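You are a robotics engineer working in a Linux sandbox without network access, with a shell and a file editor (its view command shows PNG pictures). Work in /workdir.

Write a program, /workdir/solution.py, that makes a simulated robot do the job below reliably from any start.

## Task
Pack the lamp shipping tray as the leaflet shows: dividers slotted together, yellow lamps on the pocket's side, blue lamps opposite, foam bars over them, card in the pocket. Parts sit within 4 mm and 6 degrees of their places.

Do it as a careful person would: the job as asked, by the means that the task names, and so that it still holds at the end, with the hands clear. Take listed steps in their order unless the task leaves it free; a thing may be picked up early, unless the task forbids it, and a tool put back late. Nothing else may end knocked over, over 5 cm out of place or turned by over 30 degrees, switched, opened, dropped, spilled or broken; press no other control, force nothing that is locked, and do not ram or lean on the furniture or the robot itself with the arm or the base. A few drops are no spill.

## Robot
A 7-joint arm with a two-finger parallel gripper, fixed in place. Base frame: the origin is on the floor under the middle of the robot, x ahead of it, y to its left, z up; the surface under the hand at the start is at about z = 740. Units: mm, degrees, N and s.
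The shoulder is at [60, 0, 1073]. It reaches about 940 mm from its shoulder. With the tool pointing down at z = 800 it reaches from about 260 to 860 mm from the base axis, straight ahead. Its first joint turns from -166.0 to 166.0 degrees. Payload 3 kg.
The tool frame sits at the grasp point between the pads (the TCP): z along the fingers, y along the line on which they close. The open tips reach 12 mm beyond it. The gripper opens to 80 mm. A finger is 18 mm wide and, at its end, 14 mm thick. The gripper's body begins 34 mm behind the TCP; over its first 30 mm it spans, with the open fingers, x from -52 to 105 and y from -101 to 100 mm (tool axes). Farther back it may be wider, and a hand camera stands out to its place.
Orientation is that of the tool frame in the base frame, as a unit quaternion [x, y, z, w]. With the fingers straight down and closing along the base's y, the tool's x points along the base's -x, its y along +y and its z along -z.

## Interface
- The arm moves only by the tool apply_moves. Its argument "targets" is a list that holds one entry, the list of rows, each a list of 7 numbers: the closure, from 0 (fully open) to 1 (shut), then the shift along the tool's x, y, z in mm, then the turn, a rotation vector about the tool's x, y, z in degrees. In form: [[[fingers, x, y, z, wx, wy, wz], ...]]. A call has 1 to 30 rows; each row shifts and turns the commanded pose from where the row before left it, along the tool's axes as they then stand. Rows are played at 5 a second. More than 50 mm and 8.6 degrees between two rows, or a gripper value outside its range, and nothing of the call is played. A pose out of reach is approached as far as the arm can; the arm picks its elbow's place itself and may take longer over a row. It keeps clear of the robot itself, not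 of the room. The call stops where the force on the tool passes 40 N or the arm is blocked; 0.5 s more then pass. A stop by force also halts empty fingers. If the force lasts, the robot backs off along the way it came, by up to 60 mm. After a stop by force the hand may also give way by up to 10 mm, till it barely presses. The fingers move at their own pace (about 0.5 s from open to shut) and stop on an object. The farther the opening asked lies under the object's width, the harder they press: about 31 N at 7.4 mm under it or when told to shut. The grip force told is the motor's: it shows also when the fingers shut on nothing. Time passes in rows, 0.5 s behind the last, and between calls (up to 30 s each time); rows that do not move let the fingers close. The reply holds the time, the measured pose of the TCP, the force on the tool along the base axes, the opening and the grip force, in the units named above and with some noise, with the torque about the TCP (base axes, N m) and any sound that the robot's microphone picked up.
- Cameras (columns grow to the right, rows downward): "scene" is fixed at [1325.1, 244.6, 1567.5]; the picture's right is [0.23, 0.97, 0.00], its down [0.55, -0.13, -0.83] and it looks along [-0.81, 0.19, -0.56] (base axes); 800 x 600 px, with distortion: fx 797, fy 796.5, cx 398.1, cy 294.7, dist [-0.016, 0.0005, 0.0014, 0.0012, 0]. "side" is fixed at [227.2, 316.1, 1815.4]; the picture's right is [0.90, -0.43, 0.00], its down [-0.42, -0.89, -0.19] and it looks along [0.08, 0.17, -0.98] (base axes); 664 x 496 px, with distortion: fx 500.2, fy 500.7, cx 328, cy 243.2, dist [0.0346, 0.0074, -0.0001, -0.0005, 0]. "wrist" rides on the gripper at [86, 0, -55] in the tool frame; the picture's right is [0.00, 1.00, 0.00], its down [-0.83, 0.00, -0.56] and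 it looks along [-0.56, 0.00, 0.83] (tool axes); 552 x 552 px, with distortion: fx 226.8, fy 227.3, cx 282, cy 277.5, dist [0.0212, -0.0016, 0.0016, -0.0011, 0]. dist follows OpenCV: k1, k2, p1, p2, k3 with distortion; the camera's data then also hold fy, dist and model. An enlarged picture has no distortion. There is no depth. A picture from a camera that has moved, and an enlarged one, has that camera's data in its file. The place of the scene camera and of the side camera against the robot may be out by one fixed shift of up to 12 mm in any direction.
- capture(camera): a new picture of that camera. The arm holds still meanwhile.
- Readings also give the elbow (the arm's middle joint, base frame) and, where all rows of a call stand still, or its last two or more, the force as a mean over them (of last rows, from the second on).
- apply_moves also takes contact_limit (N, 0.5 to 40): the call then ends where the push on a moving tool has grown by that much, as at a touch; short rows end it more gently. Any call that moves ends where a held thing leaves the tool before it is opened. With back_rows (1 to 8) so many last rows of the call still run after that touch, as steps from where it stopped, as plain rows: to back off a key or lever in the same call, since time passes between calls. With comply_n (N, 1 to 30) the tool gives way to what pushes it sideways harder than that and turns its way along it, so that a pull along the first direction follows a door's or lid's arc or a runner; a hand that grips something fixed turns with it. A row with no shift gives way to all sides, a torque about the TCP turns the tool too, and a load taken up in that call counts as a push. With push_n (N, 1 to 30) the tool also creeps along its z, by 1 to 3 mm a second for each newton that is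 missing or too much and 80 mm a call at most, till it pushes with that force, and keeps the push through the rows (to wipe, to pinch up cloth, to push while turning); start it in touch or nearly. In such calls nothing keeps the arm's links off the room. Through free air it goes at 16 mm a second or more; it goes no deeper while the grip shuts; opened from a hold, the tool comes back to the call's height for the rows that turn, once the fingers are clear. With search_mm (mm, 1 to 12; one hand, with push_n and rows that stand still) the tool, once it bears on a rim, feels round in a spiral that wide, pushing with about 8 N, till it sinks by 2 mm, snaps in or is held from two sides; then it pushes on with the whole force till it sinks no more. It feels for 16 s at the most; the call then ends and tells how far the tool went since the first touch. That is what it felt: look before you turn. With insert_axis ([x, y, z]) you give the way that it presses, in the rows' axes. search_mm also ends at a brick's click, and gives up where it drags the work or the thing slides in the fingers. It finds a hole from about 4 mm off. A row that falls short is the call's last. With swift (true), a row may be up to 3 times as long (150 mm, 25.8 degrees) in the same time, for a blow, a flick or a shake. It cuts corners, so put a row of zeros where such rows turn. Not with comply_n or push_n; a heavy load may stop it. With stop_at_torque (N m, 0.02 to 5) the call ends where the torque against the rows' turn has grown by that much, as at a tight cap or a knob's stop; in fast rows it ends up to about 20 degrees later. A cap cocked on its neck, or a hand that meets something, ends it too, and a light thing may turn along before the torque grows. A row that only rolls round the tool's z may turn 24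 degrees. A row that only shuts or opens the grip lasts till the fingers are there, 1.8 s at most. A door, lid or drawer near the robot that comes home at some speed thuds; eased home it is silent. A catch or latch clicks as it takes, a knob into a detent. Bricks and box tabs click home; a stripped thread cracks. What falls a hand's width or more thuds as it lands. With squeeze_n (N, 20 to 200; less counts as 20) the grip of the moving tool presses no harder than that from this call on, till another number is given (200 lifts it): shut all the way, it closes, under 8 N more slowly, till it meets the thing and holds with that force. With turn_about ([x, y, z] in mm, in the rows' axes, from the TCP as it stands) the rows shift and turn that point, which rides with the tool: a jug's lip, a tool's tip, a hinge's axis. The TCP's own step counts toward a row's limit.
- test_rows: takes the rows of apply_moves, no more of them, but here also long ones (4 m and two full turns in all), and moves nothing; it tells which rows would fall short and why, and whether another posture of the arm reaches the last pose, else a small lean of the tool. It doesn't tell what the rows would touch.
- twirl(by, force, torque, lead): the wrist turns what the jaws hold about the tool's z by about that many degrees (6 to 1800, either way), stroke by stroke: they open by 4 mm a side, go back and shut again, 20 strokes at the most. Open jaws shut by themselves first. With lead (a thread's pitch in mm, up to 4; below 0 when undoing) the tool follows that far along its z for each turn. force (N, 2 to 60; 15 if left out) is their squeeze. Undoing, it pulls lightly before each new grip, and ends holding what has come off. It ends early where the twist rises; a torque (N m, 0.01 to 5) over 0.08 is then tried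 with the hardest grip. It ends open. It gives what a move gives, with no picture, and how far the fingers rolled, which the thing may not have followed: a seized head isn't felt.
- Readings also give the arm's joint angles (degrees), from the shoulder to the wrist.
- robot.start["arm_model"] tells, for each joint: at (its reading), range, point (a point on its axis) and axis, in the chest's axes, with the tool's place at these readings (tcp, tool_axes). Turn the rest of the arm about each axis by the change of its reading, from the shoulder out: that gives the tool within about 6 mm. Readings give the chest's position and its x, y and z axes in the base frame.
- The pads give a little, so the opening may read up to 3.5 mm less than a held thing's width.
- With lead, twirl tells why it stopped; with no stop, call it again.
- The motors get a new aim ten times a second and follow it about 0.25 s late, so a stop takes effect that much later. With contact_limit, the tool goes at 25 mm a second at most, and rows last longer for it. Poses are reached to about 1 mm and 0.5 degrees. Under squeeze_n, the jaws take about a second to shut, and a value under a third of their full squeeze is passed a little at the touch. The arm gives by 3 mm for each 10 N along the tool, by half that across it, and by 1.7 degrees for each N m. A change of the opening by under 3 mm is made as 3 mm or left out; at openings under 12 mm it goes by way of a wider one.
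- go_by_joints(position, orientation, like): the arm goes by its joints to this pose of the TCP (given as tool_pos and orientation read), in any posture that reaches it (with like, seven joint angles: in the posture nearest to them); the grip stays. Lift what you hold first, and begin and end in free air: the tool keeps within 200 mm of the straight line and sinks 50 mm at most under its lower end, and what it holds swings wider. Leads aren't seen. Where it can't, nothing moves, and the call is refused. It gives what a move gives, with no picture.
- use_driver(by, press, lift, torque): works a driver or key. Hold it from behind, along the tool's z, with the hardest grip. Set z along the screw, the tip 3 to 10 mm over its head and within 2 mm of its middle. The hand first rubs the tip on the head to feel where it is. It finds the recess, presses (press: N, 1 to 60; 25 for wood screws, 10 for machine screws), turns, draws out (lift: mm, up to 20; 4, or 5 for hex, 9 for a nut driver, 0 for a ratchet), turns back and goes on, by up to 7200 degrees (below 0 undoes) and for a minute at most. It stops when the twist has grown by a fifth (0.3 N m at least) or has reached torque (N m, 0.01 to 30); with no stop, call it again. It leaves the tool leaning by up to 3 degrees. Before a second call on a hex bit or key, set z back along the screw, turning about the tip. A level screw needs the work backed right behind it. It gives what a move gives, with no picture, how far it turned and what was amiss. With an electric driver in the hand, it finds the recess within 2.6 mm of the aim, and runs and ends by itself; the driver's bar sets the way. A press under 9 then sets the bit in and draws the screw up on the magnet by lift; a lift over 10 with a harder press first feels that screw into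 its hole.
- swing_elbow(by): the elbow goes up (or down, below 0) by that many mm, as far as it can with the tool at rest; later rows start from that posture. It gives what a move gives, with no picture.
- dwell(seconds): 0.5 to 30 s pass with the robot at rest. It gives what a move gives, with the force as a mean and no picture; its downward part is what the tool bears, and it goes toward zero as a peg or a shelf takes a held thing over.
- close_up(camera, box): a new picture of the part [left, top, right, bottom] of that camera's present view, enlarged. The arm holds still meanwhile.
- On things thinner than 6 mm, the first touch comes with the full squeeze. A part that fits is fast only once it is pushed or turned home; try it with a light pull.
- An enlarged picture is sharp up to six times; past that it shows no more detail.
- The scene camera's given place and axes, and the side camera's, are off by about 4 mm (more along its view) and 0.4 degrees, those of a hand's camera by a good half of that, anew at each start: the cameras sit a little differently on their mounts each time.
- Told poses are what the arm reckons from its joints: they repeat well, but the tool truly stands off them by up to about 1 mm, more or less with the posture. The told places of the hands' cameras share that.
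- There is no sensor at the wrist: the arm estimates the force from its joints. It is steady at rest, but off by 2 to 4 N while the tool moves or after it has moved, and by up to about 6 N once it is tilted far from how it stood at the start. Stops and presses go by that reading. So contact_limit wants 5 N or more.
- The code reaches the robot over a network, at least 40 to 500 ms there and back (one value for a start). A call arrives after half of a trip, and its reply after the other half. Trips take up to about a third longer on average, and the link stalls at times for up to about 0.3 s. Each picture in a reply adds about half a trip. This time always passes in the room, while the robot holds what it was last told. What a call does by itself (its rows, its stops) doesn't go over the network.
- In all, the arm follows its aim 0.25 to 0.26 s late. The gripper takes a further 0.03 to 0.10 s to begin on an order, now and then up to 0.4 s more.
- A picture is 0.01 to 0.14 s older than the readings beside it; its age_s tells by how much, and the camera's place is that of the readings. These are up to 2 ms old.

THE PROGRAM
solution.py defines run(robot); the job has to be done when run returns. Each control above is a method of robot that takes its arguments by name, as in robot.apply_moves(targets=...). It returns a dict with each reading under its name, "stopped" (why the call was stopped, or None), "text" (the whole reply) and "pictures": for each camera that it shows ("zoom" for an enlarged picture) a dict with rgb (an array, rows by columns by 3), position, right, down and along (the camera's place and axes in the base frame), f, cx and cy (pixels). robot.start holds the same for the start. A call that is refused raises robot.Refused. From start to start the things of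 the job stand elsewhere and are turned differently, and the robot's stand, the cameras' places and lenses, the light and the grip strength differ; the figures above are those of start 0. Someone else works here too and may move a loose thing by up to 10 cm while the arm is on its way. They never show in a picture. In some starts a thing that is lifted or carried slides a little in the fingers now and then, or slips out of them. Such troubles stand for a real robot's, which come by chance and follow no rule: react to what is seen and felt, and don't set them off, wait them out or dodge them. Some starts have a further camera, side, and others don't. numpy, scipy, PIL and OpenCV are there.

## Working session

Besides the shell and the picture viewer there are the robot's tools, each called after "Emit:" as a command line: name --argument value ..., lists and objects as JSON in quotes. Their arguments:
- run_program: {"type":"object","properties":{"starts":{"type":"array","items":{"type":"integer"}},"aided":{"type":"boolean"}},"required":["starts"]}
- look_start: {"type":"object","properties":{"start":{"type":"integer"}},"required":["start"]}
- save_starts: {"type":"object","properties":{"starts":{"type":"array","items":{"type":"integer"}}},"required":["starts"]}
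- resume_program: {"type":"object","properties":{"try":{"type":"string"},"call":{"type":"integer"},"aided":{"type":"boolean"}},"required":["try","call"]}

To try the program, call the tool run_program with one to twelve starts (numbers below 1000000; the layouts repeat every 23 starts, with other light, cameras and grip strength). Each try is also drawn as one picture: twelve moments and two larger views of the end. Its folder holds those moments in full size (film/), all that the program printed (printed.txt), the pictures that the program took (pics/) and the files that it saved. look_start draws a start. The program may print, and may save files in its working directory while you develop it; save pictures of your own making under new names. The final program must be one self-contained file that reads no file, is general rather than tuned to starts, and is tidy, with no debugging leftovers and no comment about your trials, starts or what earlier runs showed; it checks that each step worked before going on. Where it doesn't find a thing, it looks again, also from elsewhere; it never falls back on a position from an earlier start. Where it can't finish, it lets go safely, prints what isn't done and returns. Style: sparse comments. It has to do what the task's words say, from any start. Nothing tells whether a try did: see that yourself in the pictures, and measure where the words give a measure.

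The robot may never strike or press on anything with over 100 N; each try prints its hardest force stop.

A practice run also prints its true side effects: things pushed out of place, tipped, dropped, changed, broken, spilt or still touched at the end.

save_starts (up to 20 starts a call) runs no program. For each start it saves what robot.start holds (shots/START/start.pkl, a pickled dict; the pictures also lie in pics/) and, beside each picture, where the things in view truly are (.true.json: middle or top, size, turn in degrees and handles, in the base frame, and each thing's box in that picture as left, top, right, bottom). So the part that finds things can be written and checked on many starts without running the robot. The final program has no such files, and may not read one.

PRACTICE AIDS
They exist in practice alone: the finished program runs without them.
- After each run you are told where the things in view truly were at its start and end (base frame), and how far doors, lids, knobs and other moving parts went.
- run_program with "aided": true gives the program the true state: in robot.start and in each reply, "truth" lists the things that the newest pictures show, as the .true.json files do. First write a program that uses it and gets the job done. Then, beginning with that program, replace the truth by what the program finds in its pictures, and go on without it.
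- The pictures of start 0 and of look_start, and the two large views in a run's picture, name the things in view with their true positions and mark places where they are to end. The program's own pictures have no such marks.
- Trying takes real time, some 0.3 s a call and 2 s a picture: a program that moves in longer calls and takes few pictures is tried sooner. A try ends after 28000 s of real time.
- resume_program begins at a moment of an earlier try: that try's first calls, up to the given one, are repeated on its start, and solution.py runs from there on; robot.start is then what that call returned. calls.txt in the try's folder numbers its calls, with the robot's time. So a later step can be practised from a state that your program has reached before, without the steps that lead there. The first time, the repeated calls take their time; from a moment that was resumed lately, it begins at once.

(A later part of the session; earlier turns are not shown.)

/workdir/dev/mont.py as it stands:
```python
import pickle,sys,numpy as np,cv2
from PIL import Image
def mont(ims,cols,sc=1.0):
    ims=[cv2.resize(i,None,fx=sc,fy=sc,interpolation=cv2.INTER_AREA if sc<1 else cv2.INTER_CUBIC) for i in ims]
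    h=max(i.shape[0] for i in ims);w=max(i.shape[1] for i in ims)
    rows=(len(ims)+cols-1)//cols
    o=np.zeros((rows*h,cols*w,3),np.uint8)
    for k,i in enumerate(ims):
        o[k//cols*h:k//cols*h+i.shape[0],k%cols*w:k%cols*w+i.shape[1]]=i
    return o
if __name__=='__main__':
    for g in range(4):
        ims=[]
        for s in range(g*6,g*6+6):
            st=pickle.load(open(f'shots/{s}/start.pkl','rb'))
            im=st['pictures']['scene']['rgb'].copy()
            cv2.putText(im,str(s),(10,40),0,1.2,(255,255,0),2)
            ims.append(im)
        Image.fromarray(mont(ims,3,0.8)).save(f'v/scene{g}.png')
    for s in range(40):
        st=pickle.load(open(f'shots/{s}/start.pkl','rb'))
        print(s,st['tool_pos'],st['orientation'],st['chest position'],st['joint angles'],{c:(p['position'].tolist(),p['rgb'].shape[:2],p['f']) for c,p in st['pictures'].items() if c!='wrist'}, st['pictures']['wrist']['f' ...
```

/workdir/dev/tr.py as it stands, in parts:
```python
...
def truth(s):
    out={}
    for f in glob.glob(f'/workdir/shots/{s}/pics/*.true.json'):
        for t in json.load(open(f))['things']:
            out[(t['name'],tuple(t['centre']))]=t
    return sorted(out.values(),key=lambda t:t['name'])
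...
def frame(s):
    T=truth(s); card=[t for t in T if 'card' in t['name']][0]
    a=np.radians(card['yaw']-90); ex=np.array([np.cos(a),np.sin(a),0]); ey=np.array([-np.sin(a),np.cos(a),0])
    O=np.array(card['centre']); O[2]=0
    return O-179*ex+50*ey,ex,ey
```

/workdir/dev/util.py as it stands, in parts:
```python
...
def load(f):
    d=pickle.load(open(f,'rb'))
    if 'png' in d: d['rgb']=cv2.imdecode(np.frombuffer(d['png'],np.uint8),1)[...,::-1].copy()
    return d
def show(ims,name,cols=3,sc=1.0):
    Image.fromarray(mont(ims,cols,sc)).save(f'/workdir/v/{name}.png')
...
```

```bash
cd /workdir; ls; ls src dev runs; cat src/a_base.py; cat src/b_arm.py
```

```text
dev
pics
runs
shots
solution.py
src
start0
v
dev:
base.py
cal1.py
col.py
ex1.py
ex2.py
fit0.py
fix0.npy
lay.py
leaf.py
mont.py
tr.py
util.py

runs:
003_start0
004_start0
005_start13
005_start8

src:
a_base.py
b_arm.py
"""Packs the lamp shipping tray in the leaflet's order. Units: mm, degrees, N."""
import itertools

import cv2
import numpy as np
from scipy.optimize import least_squares
from scipy.spatial.transform import Rotation

X, Y, Z = np.eye(3)

# Length, thickness and height of each part as it sits in the tray.
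SIZE = {'long divider': (227, 4, 50), 'short divider': (143, 4, 50),
        'blue lamp': (32, 32, 114), 'yellow lamp': (32, 32, 114),
        'foam bar': (212, 47, 18), 'card': (60, 2, 75)}
LAMPS = ('blue lamp', 'yellow lamp')
PLATES = ('long divider', 'short divider', 'card')

# The tray's frame: origin on the bench under its middle, x along it, the pocket towards -y.
RIM = 70
TRAY_OUTER, TRAY_INNER = (118.5, 76.5), (107.8, 65.8)
GROOVES = (-54, 0, 54)
CELLS = (-81, -27, 27, 81)
PLACES = {'long divider': [(0, 0, 49)],
          'short divider': [(x, 0, 49) for x in GROOVES],
          'blue lamp': [(x, 33, 61) for x in CELLS],
          'yellow lamp': [(x, -33, 61) for x in CELLS],
          'foam bar': [(0, 33, 83), (0, -33, 83)],
          'card': [(-55, -78.6, 58.5)]}


class Trouble(Exception):
    """A step did not work; the job looks again and retries."""


# ---------------------------------------------------------------- geometry

def pose(p=(0, 0, 0), R=np.eye(3)):
    T = np.eye(4)
    T[:3, :3], T[:3, 3] = R, p
    return T


def shift(x=0., y=0., z=0.):
    return pose((x, y, z))


def turn(axis, degrees=1.):
    return pose(R=Rotation.from_rotvec(np.multiply(axis, degrees), degrees=True).as_matrix())


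def inv(T):
    return pose(-T[:3, :3].T @ T[:3, 3], T[:3, :3].T)


def put(T, points):
    return np.asarray(points, float) @ T[:3, :3].T + T[:3, 3]


def unit(v):
    return v / np.maximum(np.linalg.norm(v, axis=-1, keepdims=True), 1e-9)


def wrap(degrees):
    return (degrees + 180) % 360 - 180


def raised(T, dz):
    return shift(z=dz) @ T


def distance(A, B):
    return float(np.linalg.norm(A[:3, 3] - B[:3, 3]))


def angle(u, v):
    return float(np.degrees(np.arccos(np.clip(u @ v, -1, 1))))


def heading(v):
    return float(np.degrees(np.arctan2(v[1], v[0])))


def rotvec(R):
    return Rotation.from_matrix(R).as_rotvec(degrees=True)


def lattice(*axes):
    return np.array(list(itertools.product(*axes)), float)


def span(a, b, step):
    return np.linspace(a, b, max(2, int(np.ceil(abs(b - a) / step)) + 1))


def corners(size):
    return lattice(*[(-s / 2, s / 2) for s in size])


FINGERS_DOWN = turn(X, 180)


def fingers_down(azimuth, lean=0.):
    """The tool with its x towards the azimuth, then leant about the closing line."""
    return turn(Z, azimuth) @ FINGERS_DOWN @ turn(Y, lean)


# ---------------------------------------------------------------- the arm

SHOULDER = np.array([60., 0., 1073.])
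UPPER_ARM, FOREARM, WRIST_OFFSET, WRIST_TO_TCP = 326.6, 392.8, 88., 207.
UPPER_BEND, FOREARM_BEND = 14.63, 12.13
REACH = 715.
ROLLS = np.radians(np.arange(-200., 111., 2.))


def posture(T):
    """The elbow-up posture for a tool pose, or None if it is out of reach."""
    x, y, z, p = T[:3].T
    out = np.sin(ROLLS)[:, None] * y - np.cos(ROLLS)[:, None] * x
    wrist = p - WRIST_TO_TCP * z - WRIST_OFFSET * out
    d = wrist - SHOULDER
    stretch = np.linalg.norm(d, axis=1)
    s = np.minimum(stretch, UPPER_ARM + FOREARM)
    pitch = np.arccos(d[:, 2] / stretch) - np.radians(FOREARM_BEND) * -1 + np.arccos(
        np.clip((s * s + FOREARM ** 2 - UPPER_ARM ** 2) / (2 * s * FOREARM), -1, 1))
    ahead = unit(d * [1, 1, 0])
    forearm = np.sin(pitch)[:, None] * ahead + np.cos(pitch)[:, None] * Z
    hinge = np.cross(out, z)
    skew = np.sum(hinge * forearm, axis=1)
    found = []
    for k in np.flatnonzero(skew[:-1] * skew[1:] <= 0):
        k += abs(skew[k + 1]) < abs(skew[k])
        side = np.cross(Z, ahead[k])
        twist = heading([hinge[k] @ side, np.cross(side, hinge[k]) @ forearm[k]])
        bend = heading([z @ forearm[k], z @ np.cross(hinge[k], forearm[k])])
        if 250 < stretch[k] < REACH and abs(twist) < 140 and 5 < bend < 170 and d[k, 0] > -400:
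            found.append(dict(azimuth=heading(d[k]), twist=twist, roll=np.degrees(ROLLS[k]),
                              stretch=stretch[k], wrist=wrist[k], out=out[k], forearm=forearm[k]))
    return min(found, key=lambda q: abs(q['twist']), default=None)


def lean_and_azimuth(T):
    z = T[:3, 2]
    lean = unit(np.cross(-Z, z)) * angle(-Z, z)
    return lean, heading((turn(-lean) @ T)[:3, 0])


def blend(A, B, step=45., swing=8., ease=False):
    """Poses from A to B in a straight line, turning the way that the last joint allows."""
    (lean_a, az_a), (lean_b, az_b) = lean_and_azimuth(A), lean_and_azimuth(B)
    sweep = wrap(az_b - az_a)
    if abs(sweep) > 15:
        rest_a, rest_b = (heading(T[:3, 3] - SHOULDER) + 225 for T in (A, B))
        sweep = wrap(az_b - rest_b) - wrap(az_a - rest_a) + wrap(rest_b - rest_a)
    n = int(max(1, np.ceil(distance(A, B) / step),
                np.ceil(np.hypot(sweep, np.linalg.norm(lean_b - lean_a)) / swing)))
    weights = np.r_[.25, .6, np.ones(n - 1), .6, .25] if ease and n > 1 else np.ones(n)
    return [shift(*(A[:3, 3] + t * (B[:3, 3] - A[:3, 3])))
            @ turn(lean_a + t * (lean_b - lean_a)) @ fingers_down(az_a + t * sweep)
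            for t in np.cumsum(weights) / weights.sum()]


class Arm:
    def __init__(self, robot):
        self.robot = robot
        self.closure = 0.
        self.read(robot.start)

    def read(self, reply):
        self.T = pose(reply['tool_pos'], Rotation.from_quat(reply['orientation']).as_matrix())
        self.width = reply['grip_width']
        self.joints = reply['joint angles']
        self.force = np.array(reply['wrist_force'])
        return reply['stopped']

    def play(self, rows, **options):
        """Plays rows of shift and turn; returns why they stopped early, or None."""
        for k in range(0, len(rows), 30):
            part = [[self.closure, *map(float, row)] for row in rows[k:k + 30]]
            stopped = self.read(self.robot.apply_moves(targets=[part], **options))
            if stopped:
                return stopped
        return None

    def follow(self, poses, **options):
        steps = [inv(A) @ B for A, B in zip([self.T] + poses, poses)]
        return self.play([np.r_[S[:3, 3], rotvec(S[:3, :3])] for S in steps], **options)

    def move(self, goal, step=45., **options):
        return self.follow(blend(self.T, goal, step), **options)

    def feel(self, goal, limit=8., step=4.):
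        """A slow move that ends at a touch; tells whether it touched."""
        return self.move(goal, step, contact_limit=limit) is not None

    def settle(self, goal, within=.4):
        for _ in range(3):
            error = rotvec((inv(self.T) @ goal)[:3, :3])
            if distance(self.T, goal) < within and np.linalg.norm(error) < .7 * within:
                break
            self.move(goal)

    def grip(self, width):
        self.closure = float(np.clip(1 - width / 80, 0, 1))
        return self.play([np.zeros(6)] * 2)

    def lift_elbow(self):
        if abs(self.joints[2]) > 30 and abs(self.joints[1]) > 12:
            self.read(self.robot.swing_elbow(by=200))
```

```bash
cd /workdir; for f in dev/util.py dev/tr.py dev/fit0.py dev/base.py; do echo "#### $f"; cat $f; done; cat solution.py | head -80
```

```text
#### dev/util.py
import pickle,numpy as np,cv2,sys
from PIL import Image
sys.path.insert(0,'/workdir/dev')
from mont import mont
def load(f):
    d=pickle.load(open(f,'rb'))
    if 'png' in d: d['rgb']=cv2.imdecode(np.frombuffer(d['png'],np.uint8),1)[...,::-1].copy()
    return d
def show(ims,name,cols=3,sc=1.0):
    Image.fromarray(mont(ims,cols,sc)).save(f'/workdir/v/{name}.png')
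from scipy.spatial.transform import Rotation as Rot
class Cam0:
    def __init__(s,d,fix=np.zeros(6)):
        s.rgb=d['rgb']; R=np.array([d['right'],d['down'],d['along']],float)
        u,_,vt=np.linalg.svd(R); R=u@vt
        s.p=np.array(d['position'],float)+R.T@fix[:3]
        s.R=Rot.from_rotvec(fix[3:],degrees=True).as_matrix().T@R
        s.f=d['f']; s.fy=d.get('fy',d['f']); s.cx=d['cx']; s.cy=d['cy']; s.dist=np.array(d.get('dist',[0]*5),float)
    def project(s,P):
        q=(np.asarray(P,float)-s.p)@s.R.T
        x,y=q[...,0]/q[...,2],q[...,1]/q[...,2]
        k1,k2,p1,p2,k3=s.dist; r=x*x+y*y; g=1+r*(k1+r*(k2+r*k3))
        return np.stack([s.cx+s.f*(x*g+2*p1*x*y+p2*(r+2*x*x)), s.cy+s.fy*(y*g+p1*(r+2*y*y)+2*p2*x*y)],-1)
    def plane(s,O,ex,ey,xr,yr,res):
        xs=np.arange(xr[0],xr[1],res); ys=np.arange(yr[1],yr[0],-res)
        P=np.array(O,float)+xs[None,:,None]*np.array(ex,float)+ys[:,None,None]*np.array(ey,float)
        uv=s.project(P).astype(np.float32)
        return cv2.remap(s.rgb,uv[...,0],uv[...,1],cv2.INTER_CUBIC)
def grid(im,xr,yr,res,step=10):
    im=im.copy()
    for x in np.arange(np.ceil(xr[0]/step)*step,xr[1],step):
        u=int(round((x-xr[0])/res)); cv2.line(im,(u,0),(u,8),(0,255,255),1); cv2.putText(im,f'{x:.0f}',(u-10,20),0,.35,(0,255,255),1)
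        for y in np.arange(np.ceil(yr[0]/step)*step,yr[1],step):
            v=int(round((yr[1]-y)/res)); cv2.circle(im,(u,v),1,(0,255,255),-1)
    for y in np.arange(np.ceil(yr[0]/step)*step,yr[1],step):
        v=int(round((yr[1]-y)/res)); cv2.putText(im,f'{y:.0f}',(2,v+4),0,.35,(0,255,255),1)
    return im
#### dev/tr.py
import json,glob,sys
def truth(s):
    out={}
    for f in glob.glob(f'/workdir/shots/{s}/pics/*.true.json'):
        for t in json.load(open(f))['things']:
            out[(t['name'],tuple(t['centre']))]=t
    return sorted(out.values(),key=lambda t:t['name'])
if __name__=='__main__':
  for s in range(40):
    T=truth(s)
    o=[]
    for t in T:
        n=t['name']
        if 'lamp' in n and t.get('tilt')==0 and t['foot_top_z'][0] in(740,748): continue
        if 'short' in n and t.get('tilt')==0 and t['foot_top_z'][0]==746: continue
        if 'size' not in t: o.append(n); continue
        o.append(f"{n[:9]} {[int(x) for x in t['centre']]} y{t['yaw']:.0f} t{t['tilt']} z{[int(x) for x in t['foot_top_z']]}"+('' if t.get('tilt')==0 else str(t['size'])))
    print(s,len(T),' | '.join(o))
import numpy as np
def frame(s):
    T=truth(s); card=[t for t in T if 'card' in t['name']][0]
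    a=np.radians(card['yaw']-90); ex=np.array([np.cos(a),np.sin(a),0]); ey=np.array([-np.sin(a),np.cos(a),0])
    O=np.array(card['centre']); O[2]=0
    return O-179*ex+50*ey,ex,ey
#### dev/fit0.py
from util import *
np.set_printoptions(suppress=True,linewidth=200)
from scipy.optimize import least_squares
def hits(cam,img,P,T,N,reach):
    uv=cam.project(P); t=cam.project(P+.5*T)-uv; t/=np.linalg.norm(t,axis=1,keepdims=True)
    n=np.stack([-t[:,1],t[:,0]],1); n*=np.sign(np.sum(n*(cam.project(P+.5*N)-uv),1))[:,None]
    s=np.arange(-reach-2,reach+2.01,.5)
    q=(uv[:,None,None]+s[None,:,None,None]*n[:,None,None]+np.arange(-2,3)[None,None,:,None]*t[:,None,None]).astype(np.float32)
    pr=cv2.remap(img,q[...,0].reshape(len(P),-1),q[...,1].reshape(len(P),-1),cv2.INTER_LINEAR,borderMode=cv2.BORDER_REPLICATE).reshape(len(P),len(s),5).mean(2)
    g=pr[:,:-4]-pr[:,4:]; s=s[2:-2]
    k=np.clip(np.argmax(g[:,1:-1],1)+1,1,len(s)-2); i=np.arange(len(P))
    a,b,c=g[i,k-1],g[i,k],g[i,k+1]
    d=s[k]+.5*np.clip(.5*(a-c)/np.minimum(a-2*b+c,-1e-6),-1,1)
    h,w=img.shape[:2]
    ok=(uv[:,0]>reach+4)&(uv[:,0]<w-reach-4)&(uv[:,1]>reach+4)&(uv[:,1]<h-reach-4)&(b>8)
    return uv+d[:,None]*n,n,ok
def seg(a,b,N,step=3):
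    a,b=np.array(a,float),np.array(b,float); L=np.linalg.norm(b-a); n=max(1,int(L/step))
    P=a+(b-a)*((np.arange(n)+.5)/n)[:,None]
    return np.hstack([P,np.tile((b-a)/L,(n,1)),np.tile(N,(n,1))])
def tray(d):
    ox,oy,ix,iy,g=d; E=[]
    for s in(-1,1):
        E+=[seg([-115,s*oy,0],[115,s*oy,0],[0,s,0]),seg([s*ox,-73,0],[s*ox,73,0],[s,0,0])]
        for x in(-81,-27,27,81): E.append(seg([x-19,s*iy,0],[x+19,s*iy,0],[0,-s,0]))
        for y in(-35,35): E.append(seg([s*ix,y-26,0],[s*ix,y+26,0],[-s,0,0]))
        for x in(-54,0,54):
            for t in(-1,1): E.append(seg([x+t*g,s*67,0],[x+t*g,s*72,0],[-t,0,0],2))
        for t in(-1,1): E.append(seg([s*109,t*g,0],[s*114,t*g,0],[0,-t,0],2))
    return np.vstack(E)
if __name__=='__main__':
    D='/workdir/runs/004_start0/'
    names=['z0','z1','z2','z3','z4','z5','z6','bz0']
    ds=[load(D+n+'.pkl') for n in names]
    fs=[d['rgb'][...,0].astype(np.float32)-d['rgb'][...,2] for d in ds]
    x=np.array([320,620,810,0, 0,0,0,0,0,0, 119,77,108,66,5.5],float)
    def model(x):
        E=tray(x[10:]); R=Rot.from_euler('z',x[3],degrees=True).as_matrix()
        return E[:,:3]@R.T+x[:3],E[:,3:6]@R.T,E[:,6:]@R.T
    for reach in(8,4,3,2):
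        H=[hits(Cam0(d,x[4:10]),f,*model(x),reach) for d,f in zip(ds,fs)]
        def res(x,sep=False):
            P=model(x)[0]
            r=[np.sum((Cam0(d,x[4:10]).project(P[ok])-h[ok])*n[ok],1) for d,(h,n,ok) in zip(ds,H)]
            return r if sep else np.concatenate(r+[[(x[2]-810)*0.01]])
        x=least_squares(res,x,loss='cauchy',f_scale=.5).x
        print(x.round(2),[round(float(np.median(abs(r))),2) for r in res(x,True)])
    np.save('/workdir/dev/fix0.npy',x[4:10])
#### dev/base.py
import numpy as np, pickle, cv2, time
from scipy.spatial.transform import Rotation as Rot

def down(yaw):
    """Fingers down; yaw is the heading (deg) of the tool's x."""
    c,s=np.cos(np.radians(yaw)),np.sin(np.radians(yaw))
    return np.array([[c,s,0],[s,-c,0],[0,0,-1.]])

class Arm:
    def __init__(s,robot):
        s.robot=robot; s.r=robot.start; s.grip=0.; s.n=0; s.log=[]
    @property
    def p(s): return np.array(s.r['tool_pos'],float)
    @property
    def R(s): return Rot.from_quat(s.r['orientation']).as_matrix()
    def rows(s,p,R,step=45,turn=8,via=None):
        p0,R0=s.p,s.R
        rv=Rot.from_matrix(R0.T@R).as_rotvec()
        if via is not None:
            rv=via
        n=int(max(1,np.ceil(np.linalg.norm(p-p0)/step),np.ceil(np.degrees(np.linalg.norm(rv))/turn)))
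        out=[];Rk=R0
        for k in range(n):
            out.append([s.grip,*(Rk.T@(p-p0)/n),*np.degrees(rv/n)])
            Rk=Rk@Rot.from_rotvec(rv/n).as_matrix()
        return [[float(x) for x in r] for r in out]
    def play(s,rows,**kw):
        for i in range(0,len(rows),30):
            s.r=s.robot.apply_moves(targets=[rows[i:i+30]],**kw)
            if s.r['stopped']: print('STOP',s.r['stopped']); break
        return s.r
    def go(s,p,R,**kw):
        p=np.array(p,float)
        rv=Rot.from_matrix(s.R.T@R).as_rotvec()
        via=None
        if abs(rv[2])>0.3 and np.hypot(rv[0],rv[1])<0.05:
            j7=s.r['joint angles'][6]+np.degrees(rv[2])+np.degrees(np.arctan2(p[1],p[0]-60)-np.arctan2(s.p[1],s.p[0]-60))
            if j7>125: via=rv-[0,0,2*np.pi]
            if j7<-215: via=rv+[0,0,2*np.pi]
        s.play(s.rows(p,R,via=via),**kw)
        e=s.p-p; a=Rot.from_matrix(R.T@s.R).as_rotvec(degrees=True)
        print('go',p.round(1),'err',e.round(2),a.round(2),'j',s.r['joint angles'],'F',s.r['wrist_force'],'t',s.r['time_s'])
    def keep(s,name,pic):
        d=dict(pic); d['tool_pos']=s.p; d['orientation']=s.r['orientation']; d['joints']=s.r['joint angles']; d['grip']=s.r['grip_width']
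        ok,b=cv2.imencode('.png',d['rgb'][...,::-1]); d['png']=b.tobytes(); del d['rgb']
        pickle.dump(d,open(f'{name}.pkl','wb'))
    def shot(s,name,cam='wrist',box=None):
        if box is None: pic=s.robot.capture(camera=cam)['pictures'][cam]
        else: pic=s.robot.close_up(camera=cam,box=[int(b) for b in box])['pictures']['zoom']
        s.keep(name,pic); return pic
    def zoom_at(s,name,P,zoom):
        q=s.R.T@(np.array(P,float)-s.p)-[86,0,-55]
        x,y,z=q[1],-.8269*q[0]-.5624*q[2],-.5624*q[0]+.8269*q[2]
        u,v=282+227*x/z,277.5+227*y/z
        h=276/zoom
        u=np.clip(u,h,552-h);v=np.clip(v,h,552-h)
        return s.shot(name,'wrist',[u-h,v-h,u+h,v+h])
import numpy as np, pickle, cv2, time
from scipy.spatial.transform import Rotation as Rot

def down(yaw):
    """Fingers down; yaw is the heading (deg) of the tool's x."""
    c,s=np.cos(np.radians(yaw)),np.sin(np.radians(yaw))
    return np.array([[c,s,0],[s,-c,0],[0,0,-1.]])

class Arm:
    def __init__(s,robot):
        s.robot=robot; s.r=robot.start; s.grip=0.; s.n=0; s.log=[]
    @property
    def p(s): return np.array(s.r['tool_pos'],float)
    @property
    def R(s): return Rot.from_quat(s.r['orientation']).as_matrix()
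    def rows(s,p,R,step=45,turn=8,via=None):
        p0,R0=s.p,s.R
        rv=Rot.from_matrix(R0.T@R).as_rotvec()
        if via is not None:
            rv=via
        n=int(max(1,np.ceil(np.linalg.norm(p-p0)/step),np.ceil(np.degrees(np.linalg.norm(rv))/turn)))
        out=[];Rk=R0
        for k in range(n):
            out.append([s.grip,*(Rk.T@(p-p0)/n),*np.degrees(rv/n)])
            Rk=Rk@Rot.from_rotvec(rv/n).as_matrix()
        return [[float(x) for x in r] for r in out]
    def play(s,rows,**kw):
        for i in range(0,len(rows),30):
            s.r=s.robot.apply_moves(targets=[rows[i:i+30]],**kw)
            if s.r['stopped']: print('STOP',s.r['stopped']); break
        return s.r
    def go(s,p,R,**kw):
        p=np.array(p,float)
        rv=Rot.from_matrix(s.R.T@R).as_rotvec()
        via=None
        if abs(rv[2])>0.3 and np.hypot(rv[0],rv[1])<0.05:
            j7=s.r['joint angles'][6]+np.degrees(rv[2])+np.degrees(np.arctan2(p[1],p[0]-60)-np.arctan2(s.p[1],s.p[0]-60))
            if j7>125: via=rv-[0,0,2*np.pi]
            if j7<-215: via=rv+[0,0,2*np.pi]
        s.play(s.rows(p,R,via=via),**kw)
        e=s.p-p; a=Rot.from_matrix(R.T@s.R).as_rotvec(degrees=True)
        print('go',p.round(1),'err',e.round(2),a.round(2),'j',s.r['joint angles'],'F',s.r['wrist_force'],'t',s.r['time_s'])
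    def keep(s,name,pic):
        d=dict(pic); d['tool_pos']=s.p; d['orientation']=s.r['orientation']; d['joints']=s.r['joint angles']; d['grip']=s.r['grip_width']
        ok,b=cv2.imencode('.png',d['rgb'][...,::-1]); d['png']=b.tobytes(); del d['rgb']
        pickle.dump(d,open(f'{name}.pkl','wb'))
    def shot(s,name,cam='wrist',box=None):
        if box is None: pic=s.robot.capture(camera=cam)['pictures'][cam]
        else: pic=s.robot.close_up(camera=cam,box=[int(b) for b in box])['pictures']['zoom']
        s.keep(name,pic); return pic
    def zoom_at(s,name,P,zoom):
        q=s.R.T@(np.array(P,float)-s.p)-[86,0,-55]
        x,y,z=q[1],-.8269*q[0]-.5624*q[2],-.5624*q[0]+.8269*q[2]
        u,v=282+227*x/z,277.5+227*y/z
        h=276/zoom
        u=np.clip(u,h,552-h);v=np.clip(v,h,552-h)
        return s.shot(name,'wrist',[u-h,v-h,u+h,v+h])
def zoomP(a,name,cam,P,half):
    d=a.robot.start['pictures'][cam]
    q=np.array([d['right'],d['down'],d['along']])@(np.array(P,float)-d['position'])
    u,v=d['cx']+d['f']*q[0]/q[2],d['cy']+d['f']*q[1]/q[2]
    H,W=d['rgb'].shape[:2]
    h=d['f']*half/q[2]; w=h*W/H
    u=np.clip(u,w,W-w); v=np.clip(v,h,H-h)
    a.shot(name,cam,[u-w,v-h,u+w,v+h])
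def tilted(yaw,tilt):
    return down(yaw)@Rot.from_euler('y',tilt,degrees=True).as_matrix()
def run(robot):
    a=Arm(robot)
    tr=robot.start['truth']
    card=[t for t in tr if 'card' in t['name']][0]
    y=card['yaw']-90; Rt=Rot.from_euler('z',y,degrees=True).as_matrix()
    T=np.array([*card['centre'][:2],740])+Rt@[-179,50,0]
    ld=[t for t in tr if 'long' in t['name']][0]
    zoomP(a,'ld','scene',ld['centre'],110)
    zoomP(a,'ld2','side',ld['centre'],130)
    for t in tr:
        if 'stick' in t['name'] and t['tilt']>0: zoomP(a,'lean','scene',t['centre'],100); zoomP(a,'lean2','side',t['centre'],100)
    k=0
    for yaw,tilt,d in [(270,0,230),(270,25,200),(270,-25,230),(180,0,250),(0,20,220),(90,0,230)]:
```

View /workdir/start0/pics/000_scene.png

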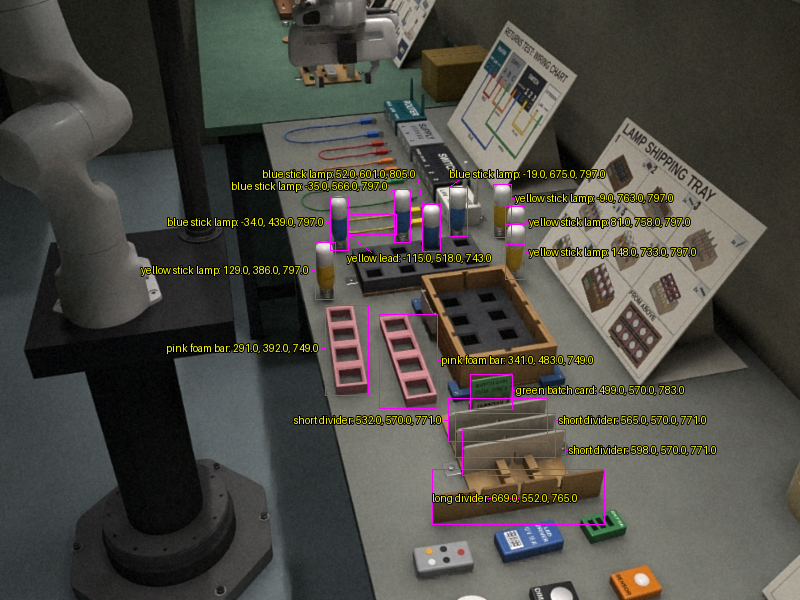

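```bash
cd /workdir/dev; cat lay.py; python3 - <<'E'
from tr import *
for s in range(23):
    O,ex,ey=frame(s); T=truth(s)
    yaw=np.degrees(np.arctan2(ex[1],ex[0]))
    sh=np.array([60,0,0])-O
    o=[]
    for t in T:
        n=t['name']
        if not any(k in n for k in('stick','bar','long')): continue
        c=np.array(t['centre'])-O
        x,y=c@ex,c@ey
        if 'stick' in n: o.append(f"{n[0]}({x:.0f},{y:.0f}{'R' if t['foot_top_z'][0]>744 else ''}{' t%d'%t['tilt'] if t['tilt'] else ''})")
        else: o.append(f"{'BAR' if 'bar' in n else 'LONG'}({x:.0f},{y:.0f},{t['centre'][2]-740:.0f} y{(t['yaw']-yaw+90)%180-90:.0f} t{t['tilt']})")
    print(s,f'yaw{yaw:.0f} sh({sh@ex:.0f},{sh@ey:.0f})',' '.join(o))
E
ls /workdir/v | head -80; ls /workdir/runs/004_start0
```

```text
from util import *
from tr import truth
ims=[]
for s in range(23):
    st=pickle.load(open(f'/workdir/shots/{s}/start.pkl','rb'))
    T=truth(s); card=[t for t in T if 'card' in t['name']][0]
    a=np.radians(card['yaw']-90); ex=np.array([np.cos(a),np.sin(a),0]); ey=np.array([-np.sin(a),np.cos(a),0])
    O=np.array(card['centre']); O[2]=740
    O=O-179*ex+50*ey
    c=Cam0(st['pictures']['side'])
    xr,yr=(-480,520),(-330,270)
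    im=c.plane(O+[0,0,0],ex,ey,xr,yr,2.0)
    sh=np.array([60,0,740])-O
    rr=[(round(float(np.hypot(t['centre'][0]-60,t['centre'][1]))),t['name'][:6]) for t in T if 'size' in t and 'remote' not in t['name']]
    print(s,'shoulder in table frame',round(sh@ex),round(sh@ey),'yaw',card['yaw']-90,sorted(rr)[-3:],sorted(rr)[0])
    for t in T:
        if 'lamp' in t['name']:
            d=np.array(t['centre'])-O; cv2.circle(im,(int((d@ex-xr[0])/2),int((yr[1]-d@ey)/2)),8,(255,255,0) if 'yel' in t['name'] else (0,128,255),1)
    cv2.putText(im,str(s),(5,25),0,.8,(255,255,0),2)
    ims.append(im)
show(ims[:12],'a',3,1.15); show(ims[12:],'b',3,1.15)
0 yaw0 sh(-260,-620) b(-355,-54) b(-339,55) b(-268,-19R) b(-354,-181) LONG(349,-68,25 y88 t0) BAR(-29,-228,9 y-5 t0) BAR(21,-137,9 y-1 t0) y(-172,113) y(-329,143) y(-191,-234) y(-239,138)
1 yaw-45 sh(22,-578) b(-198,235) b(-163,-225) b(-268,-19R) b(-348,-3) LONG(359,-44,2 y-87 t90) BAR(-2,-208,9 y8 t0) BAR(-1,-131,9 y0 t0) y(-345,-218) y(-336,55) y(-172,135) y(-350,-97)
2 yaw-45 sh(122,-578) b(-141,-151) b(-298,158) b(-158,135) b(-358,-46) LONG(360,-6,25 y87 t0) BAR(-94,-215,9 y-1 t0) BAR(39,-138,9 y3 t0) y(-202,-143R) y(-341,-213) y(-201,-19R) y(-273,-233)
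3 yaw-90 sh(80,-660) b(-268,-143R) b(-331,-216) b(-268,-223) b(-355,-59) LONG(356,-36,5 y-87 t97) BAR(224,-202,9 y-3 t0) BAR(-45,-182,9 y20 t0) y(-192,-245) y(-305,136) y(-359,-120) y(-176,155)
4 yaw-45 sh(-27,-678) b(-244,-235) b(-180,-233) b(-350,152) b(-331,-219) LONG(349,7,25 y-89 t0) BAR(19,-220,9 y4 t0) BAR(33,-138,9 y-4 t0) y(-211,185) y(-356,-109) y(-146,-173) y(-288,119)
5 yaw-45 sh(122,-578) b(-372,-148) b(-215,130) b(-138,130) b(-346,189) LONG(354,-41,25 y-85 t0) BAR(-98,-215,9 y-1 t0) BAR(36,-149,9 y-1 t0) y(-35,115) y(-343,39) y(42,-227) y(-202,43R)
6 yaw0 sh(-260,-620) b(-373,-94) b(-240,-232) b(-228,182) b(-344,-218) LONG(311,-50,31 y-90 t0) BAR(10,-219,9 y1 t0) BAR(-30,-129,9 y0 t0) y(-343,153) y(-161,-225) y(-344,1) y(-70,131)
7 yaw-45 sh(22,-727) b(-269,-143R) b(-262,-237) b(-341,-194) b(-174,118) LONG(346,-16,25 y-87 t0) BAR(76,-225,9 y2 t0) BAR(33,-135,9 y-4 t0) y(-144,-157) y(-342,-21) y(-144,-229) y(-237,101)
8 yaw-45 sh(-78,-677) b(-344,12) b(-107,-136) b(-391,-201) b(-349,159) LONG(341,-86,25 y84 t0) BAR(-81,-223,9 y-11 t0) BAR(198,-208,9 y-1 t0) y(-318,-120) y(-135,130) y(53,-128) y(-220,111 t66)
9 yaw-45 sh(-27,-678) b(-354,-152) b(-258,-223) b(-177,-190) b(-339,-62) LONG(350,-94,25 y-89 t0) BAR(-13,-215,9 y4 t0) BAR(10,-138,9 y0 t0) y(-105,112) y(-165,130) y(-324,83) y(-238,127)
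10 yaw-45 sh(23,-677) b(-163,-244) b(-365,-74) b(-358,-186) b(-134,114) LONG(347,-40,25 y-86 t0) BAR(25,-228,9 y0 t0) BAR(32,-146,9 y1 t0) y(-298,115) y(-278,-198) y(-201,-19R) y(-42,140)
11 yaw-90 sh(30,-710) b(-315,-216) b(-352,-144) b(-332,100) b(-331,22) LONG(352,-26,25 y-82 t0) BAR(6,-213,9 y-9 t0) BAR(-0,-131,9 y0 t0) y(-144,-184) y(-148,-120) y(-148,125) y(-364,-68)
12 yaw-45 sh(122,-578) b(-251,-269) b(-347,-138) b(-268,-19R) b(-344,34) LONG(350,-13,25 y-83 t0) BAR(20,-215,9 y-4 t0) BAR(0,-131,9 y0 t0) y(-182,-212) y(-339,94) y(-300,153) y(-367,-77)
13 yaw-45 sh(22,-578) b(-356,-90) b(-80,-213) b(-184,-221) b(-329,-163) LONG(356,-33,14 y-82 t85) BAR(76,-231,9 y-12 t0) BAR(-28,-137,9 y5 t0) y(-308,-232) y(-254,181) y(-335,-22) y(-308,185)
14 yaw-90 sh(30,-660) b(-378,-168) b(-357,-101) b(-354,4) b(-268,43R) LONG(346,-58,25 y85 t0) BAR(115,-227,9 y-1 t0) BAR(17,-152,9 y3 t0) y(-210,-227) y(-54,-224) y(-297,-213) y(-164,125)
15 yaw-45 sh(22,-578) b(-341,2) b(-268,-81R) b(-295,220) b(-269,43R) LONG(355,-20,25 y85 t0) BAR(-100,-235,9 y-8 t0) BAR(-15,-155,9 y0 t0) y(-218,126) y(-288,-215) y(-349,-133) y(-376,-68)
16 yaw-45 sh(22,-578) b(-240,-244) b(-161,-218) b(-315,154) b(-355,-4) LONG(311,-50,31 y-90 t0) BAR(-10,-203,9 y6 t0) BAR(-1,-131,9 y0 t0) y(-324,-231) y(-354,-116) y(-16,142) y(-237,161)
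17 yaw-90 sh(30,-660) b(-370,-149) b(-345,-74) b(-268,-19R) b(-163,112) LONG(347,6,25 y-78 t0) BAR(8,-212,9 y-3 t0) BAR(24,-133,9 y-3 t0) y(-217,-240) y(-303,-213) y(-243,154) y(-73,144)
18 yaw-45 sh(72,-677) b(-350,-8) b(-375,-75) b(-181,113) b(-229,-222) LONG(338,-112,25 y77 t0) BAR(-12,-208,9 y7 t0) BAR(-7,-131,9 y-1 t0) y(-380,-166) y(-202,-80R) y(-202,-18R) y(-315,123)
19 yaw-45 sh(23,-677) b(-267,-143R) b(-114,129) b(-375,-208) b(-208,109) LONG(341,-32,25 y-82 t0) BAR(6,-225,9 y-3 t0) BAR(1,-131,9 y0 t0) y(-232,-209) y(-351,16) y(-148,-201) y(-311,154)
20 yaw-45 sh(72,-677) b(-312,122) b(-377,-121) b(-346,38) b(-250,-228) LONG(354,2,25 y86 t0) BAR(64,-213,9 y11 t0) BAR(-1,-131,9 y0 t0) y(-202,-143R) y(-332,-56) y(-340,-204) y(-231,148)
21 yaw-45 sh(-78,-677) b(-266,200) b(-372,-155) b(-269,-225) b(-357,-92) LONG(311,-49,31 y-90 t0) BAR(127,-230,9 y-10 t0) BAR(-1,-131,9 y0 t0) y(-154,-18) y(-350,57) y(-127,-196) y(-363,-12)
22 yaw-45 sh(-127,-628) b(-360,-67) b(-268,-81R) b(-335,60) b(-356,-3) LONG(312,-50,31 y-90 t0) BAR(4,-219,9 y-4 t0) BAR(-42,-133,9 y3 t0) y(-175,-198) y(-152,125) y(-201,-19R) y(-354,-218)
a.png
b.png
c.png
scene0.png
scene1.png
scene2.png
scene3.png
b0.pkl
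b1.pkl
bz0.pkl
bz1.pkl
calls.txt
f0.pkl
film
film.png
fz0.pkl
g0.pkl
gz0.pkl
gz1.pkl
l0.pkl
lz0.pkl
pics
printed.txt
s0.pkl
s1.pkl
s2.pkl
sc.pkl
solution.py
sz0.pkl
sz1.pkl
sz2.pkl
w0.pkl
w1.pkl
w2.pkl
w3.pkl
w4.pkl
w5.pkl
w6.pkl
z0.pkl
z1.pkl
z2.pkl
z3.pkl
z4.pkl
z5.pkl
z6.pkl
```

```bash
cd /workdir/dev; python3 - <<'E'
from util import *
D='/workdir/runs/004_start0/'
show([load(D+n+'.pkl')['rgb'] for n in ['z0','z3','sz0','bz0','gz0','w0']],'a',3,0.9)
E
```

```text
(no output)
```

View /workdir/v/a.png

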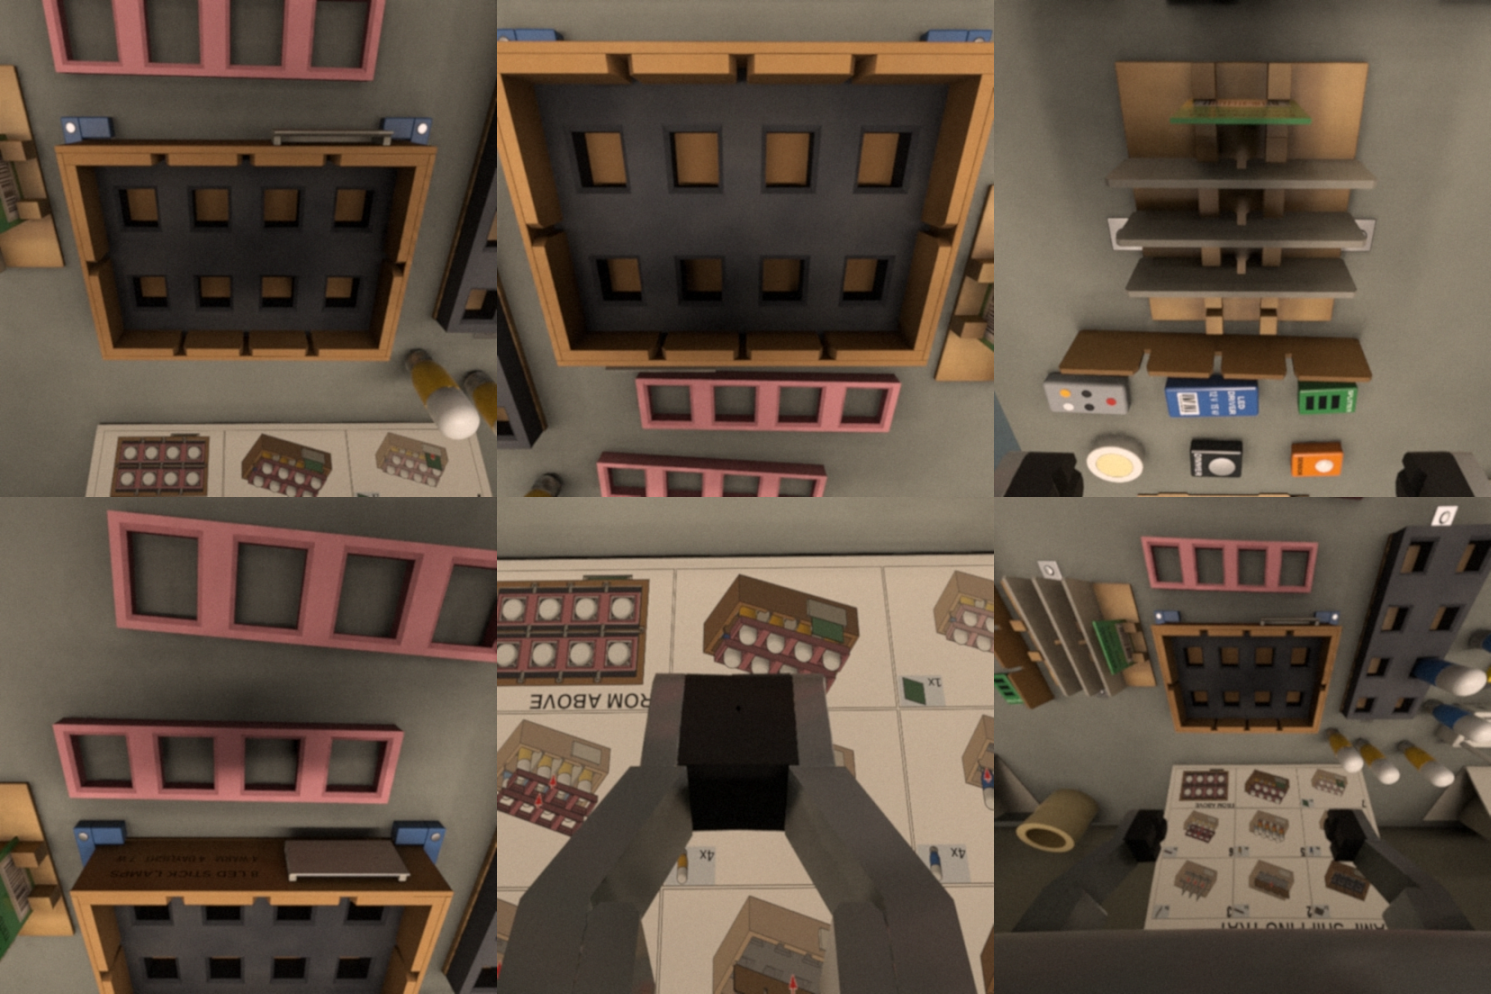

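```bash
cd /workdir; python3 - <<'E'
import json
for s in (8,13,0):
  T=json.load(open(f'shots/{s}/pics/000_scene.true.json'))
  print({k:v for k,v in T.items() if k!='things'})
  for t in T['things']:
    if t.get('tilt') or s==0 and ('bar' in t['name'] or 'div' in t['name'] or 'lead' in t['name'] or 'card' in t['name']): print(t)
E
grep -n "truth" runs/005_start8/printed.txt | head -3 | cut -c1-600; sed -n 1,12p runs/005_start8/calls.txt | cut -c1-300
```

```text
{'time_s': 0.0}
{'name': 'yellow stick lamp', 'centre': [517.0, 658.0, 772.0], 'size': [32.0, 32.0, 114.0], 'yaw': 125.0, 'tilt': 66, 'foot_top_z': [729.0, 814.0], 'box': [461, 201, 512, 225]}
{'time_s': 0.0}
{'name': 'long divider', 'centre': [681.0, 149.0, 754.0], 'size': [227.0, 4.0, 50.0], 'yaw': 53.0, 'tilt': 85, 'foot_top_z': [742.0, 767.0], 'box': [426, 204, 547, 241]}
{'time_s': 0.0}
{'name': 'long divider', 'centre': [669.0, 552.0, 765.0], 'size': [227.0, 4.0, 50.0], 'yaw': 88.0, 'tilt': 0, 'foot_top_z': [740.0, 790.0], 'box': [432, 469, 604, 524]}
{'name': 'short divider', 'centre': [532.0, 570.0, 771.0], 'size': [143.0, 4.0, 50.0], 'yaw': 90.0, 'tilt': 0, 'foot_top_z': [746.0, 796.0], 'box': [448, 398, 547, 441]}
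{'name': 'short divider', 'centre': [565.0, 570.0, 771.0], 'size': [143.0, 4.0, 50.0], 'yaw': 90.0, 'tilt': 0, 'foot_top_z': [746.0, 796.0], 'box': [455, 413, 555, 457]}
{'name': 'short divider', 'centre': [598.0, 570.0, 771.0], 'size': [143.0, 4.0, 50.0], 'yaw': 90.0, 'tilt': 0, 'foot_top_z': [746.0, 796.0], 'box': [462, 429, 565, 475]}
{'name': 'green batch card', 'centre': [499.0, 570.0, 783.0], 'size': [60.0, 2.0, 75.0], 'yaw': 90.0, 'tilt': 0, 'foot_top_z': [746.0, 821.0], 'box': [470, 374, 512, 409]}
{'name': 'pink foam bar', 'centre': [291.0, 392.0, 749.0], 'size': [212.0, 47.0, 18.0], 'yaw': 175.0, 'tilt': 0, 'foot_top_z': [740.0, 758.0], 'box': [325, 305, 368, 395]}
{'name': 'pink foam bar', 'centre': [341.0, 483.0, 749.0], 'size': [212.0, 47.0, 18.0], 'yaw': -1.0, 'tilt': 0, 'foot_top_z': [740.0, 758.0], 'box': [379, 314, 437, 408]}
{'name': 'yellow lead', 'centre': [-115.0, 518.0, 743.0], 'corners': [[-131.0, 460.0, 742.0], [-94.0, 462.0, 742.0], [-90.0, 592.0, 746.0], [-140.0, 592.0, 746.0]], 'top_z': 746.0, 'box': [347, 214, 396, 234]}
1 0.2 s close_up
2 0.6 s close_up
3 0.9 s close_up
4 1.2 s close_up
5 4.1 s apply_moves
6 4.3 s close_up
7 6.1 s apply_moves
8 6.3 s close_up
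9 8.7 s apply_moves
10 8.9 s close_up
11 12.1 s apply_moves
12 12.3 s close_up
```

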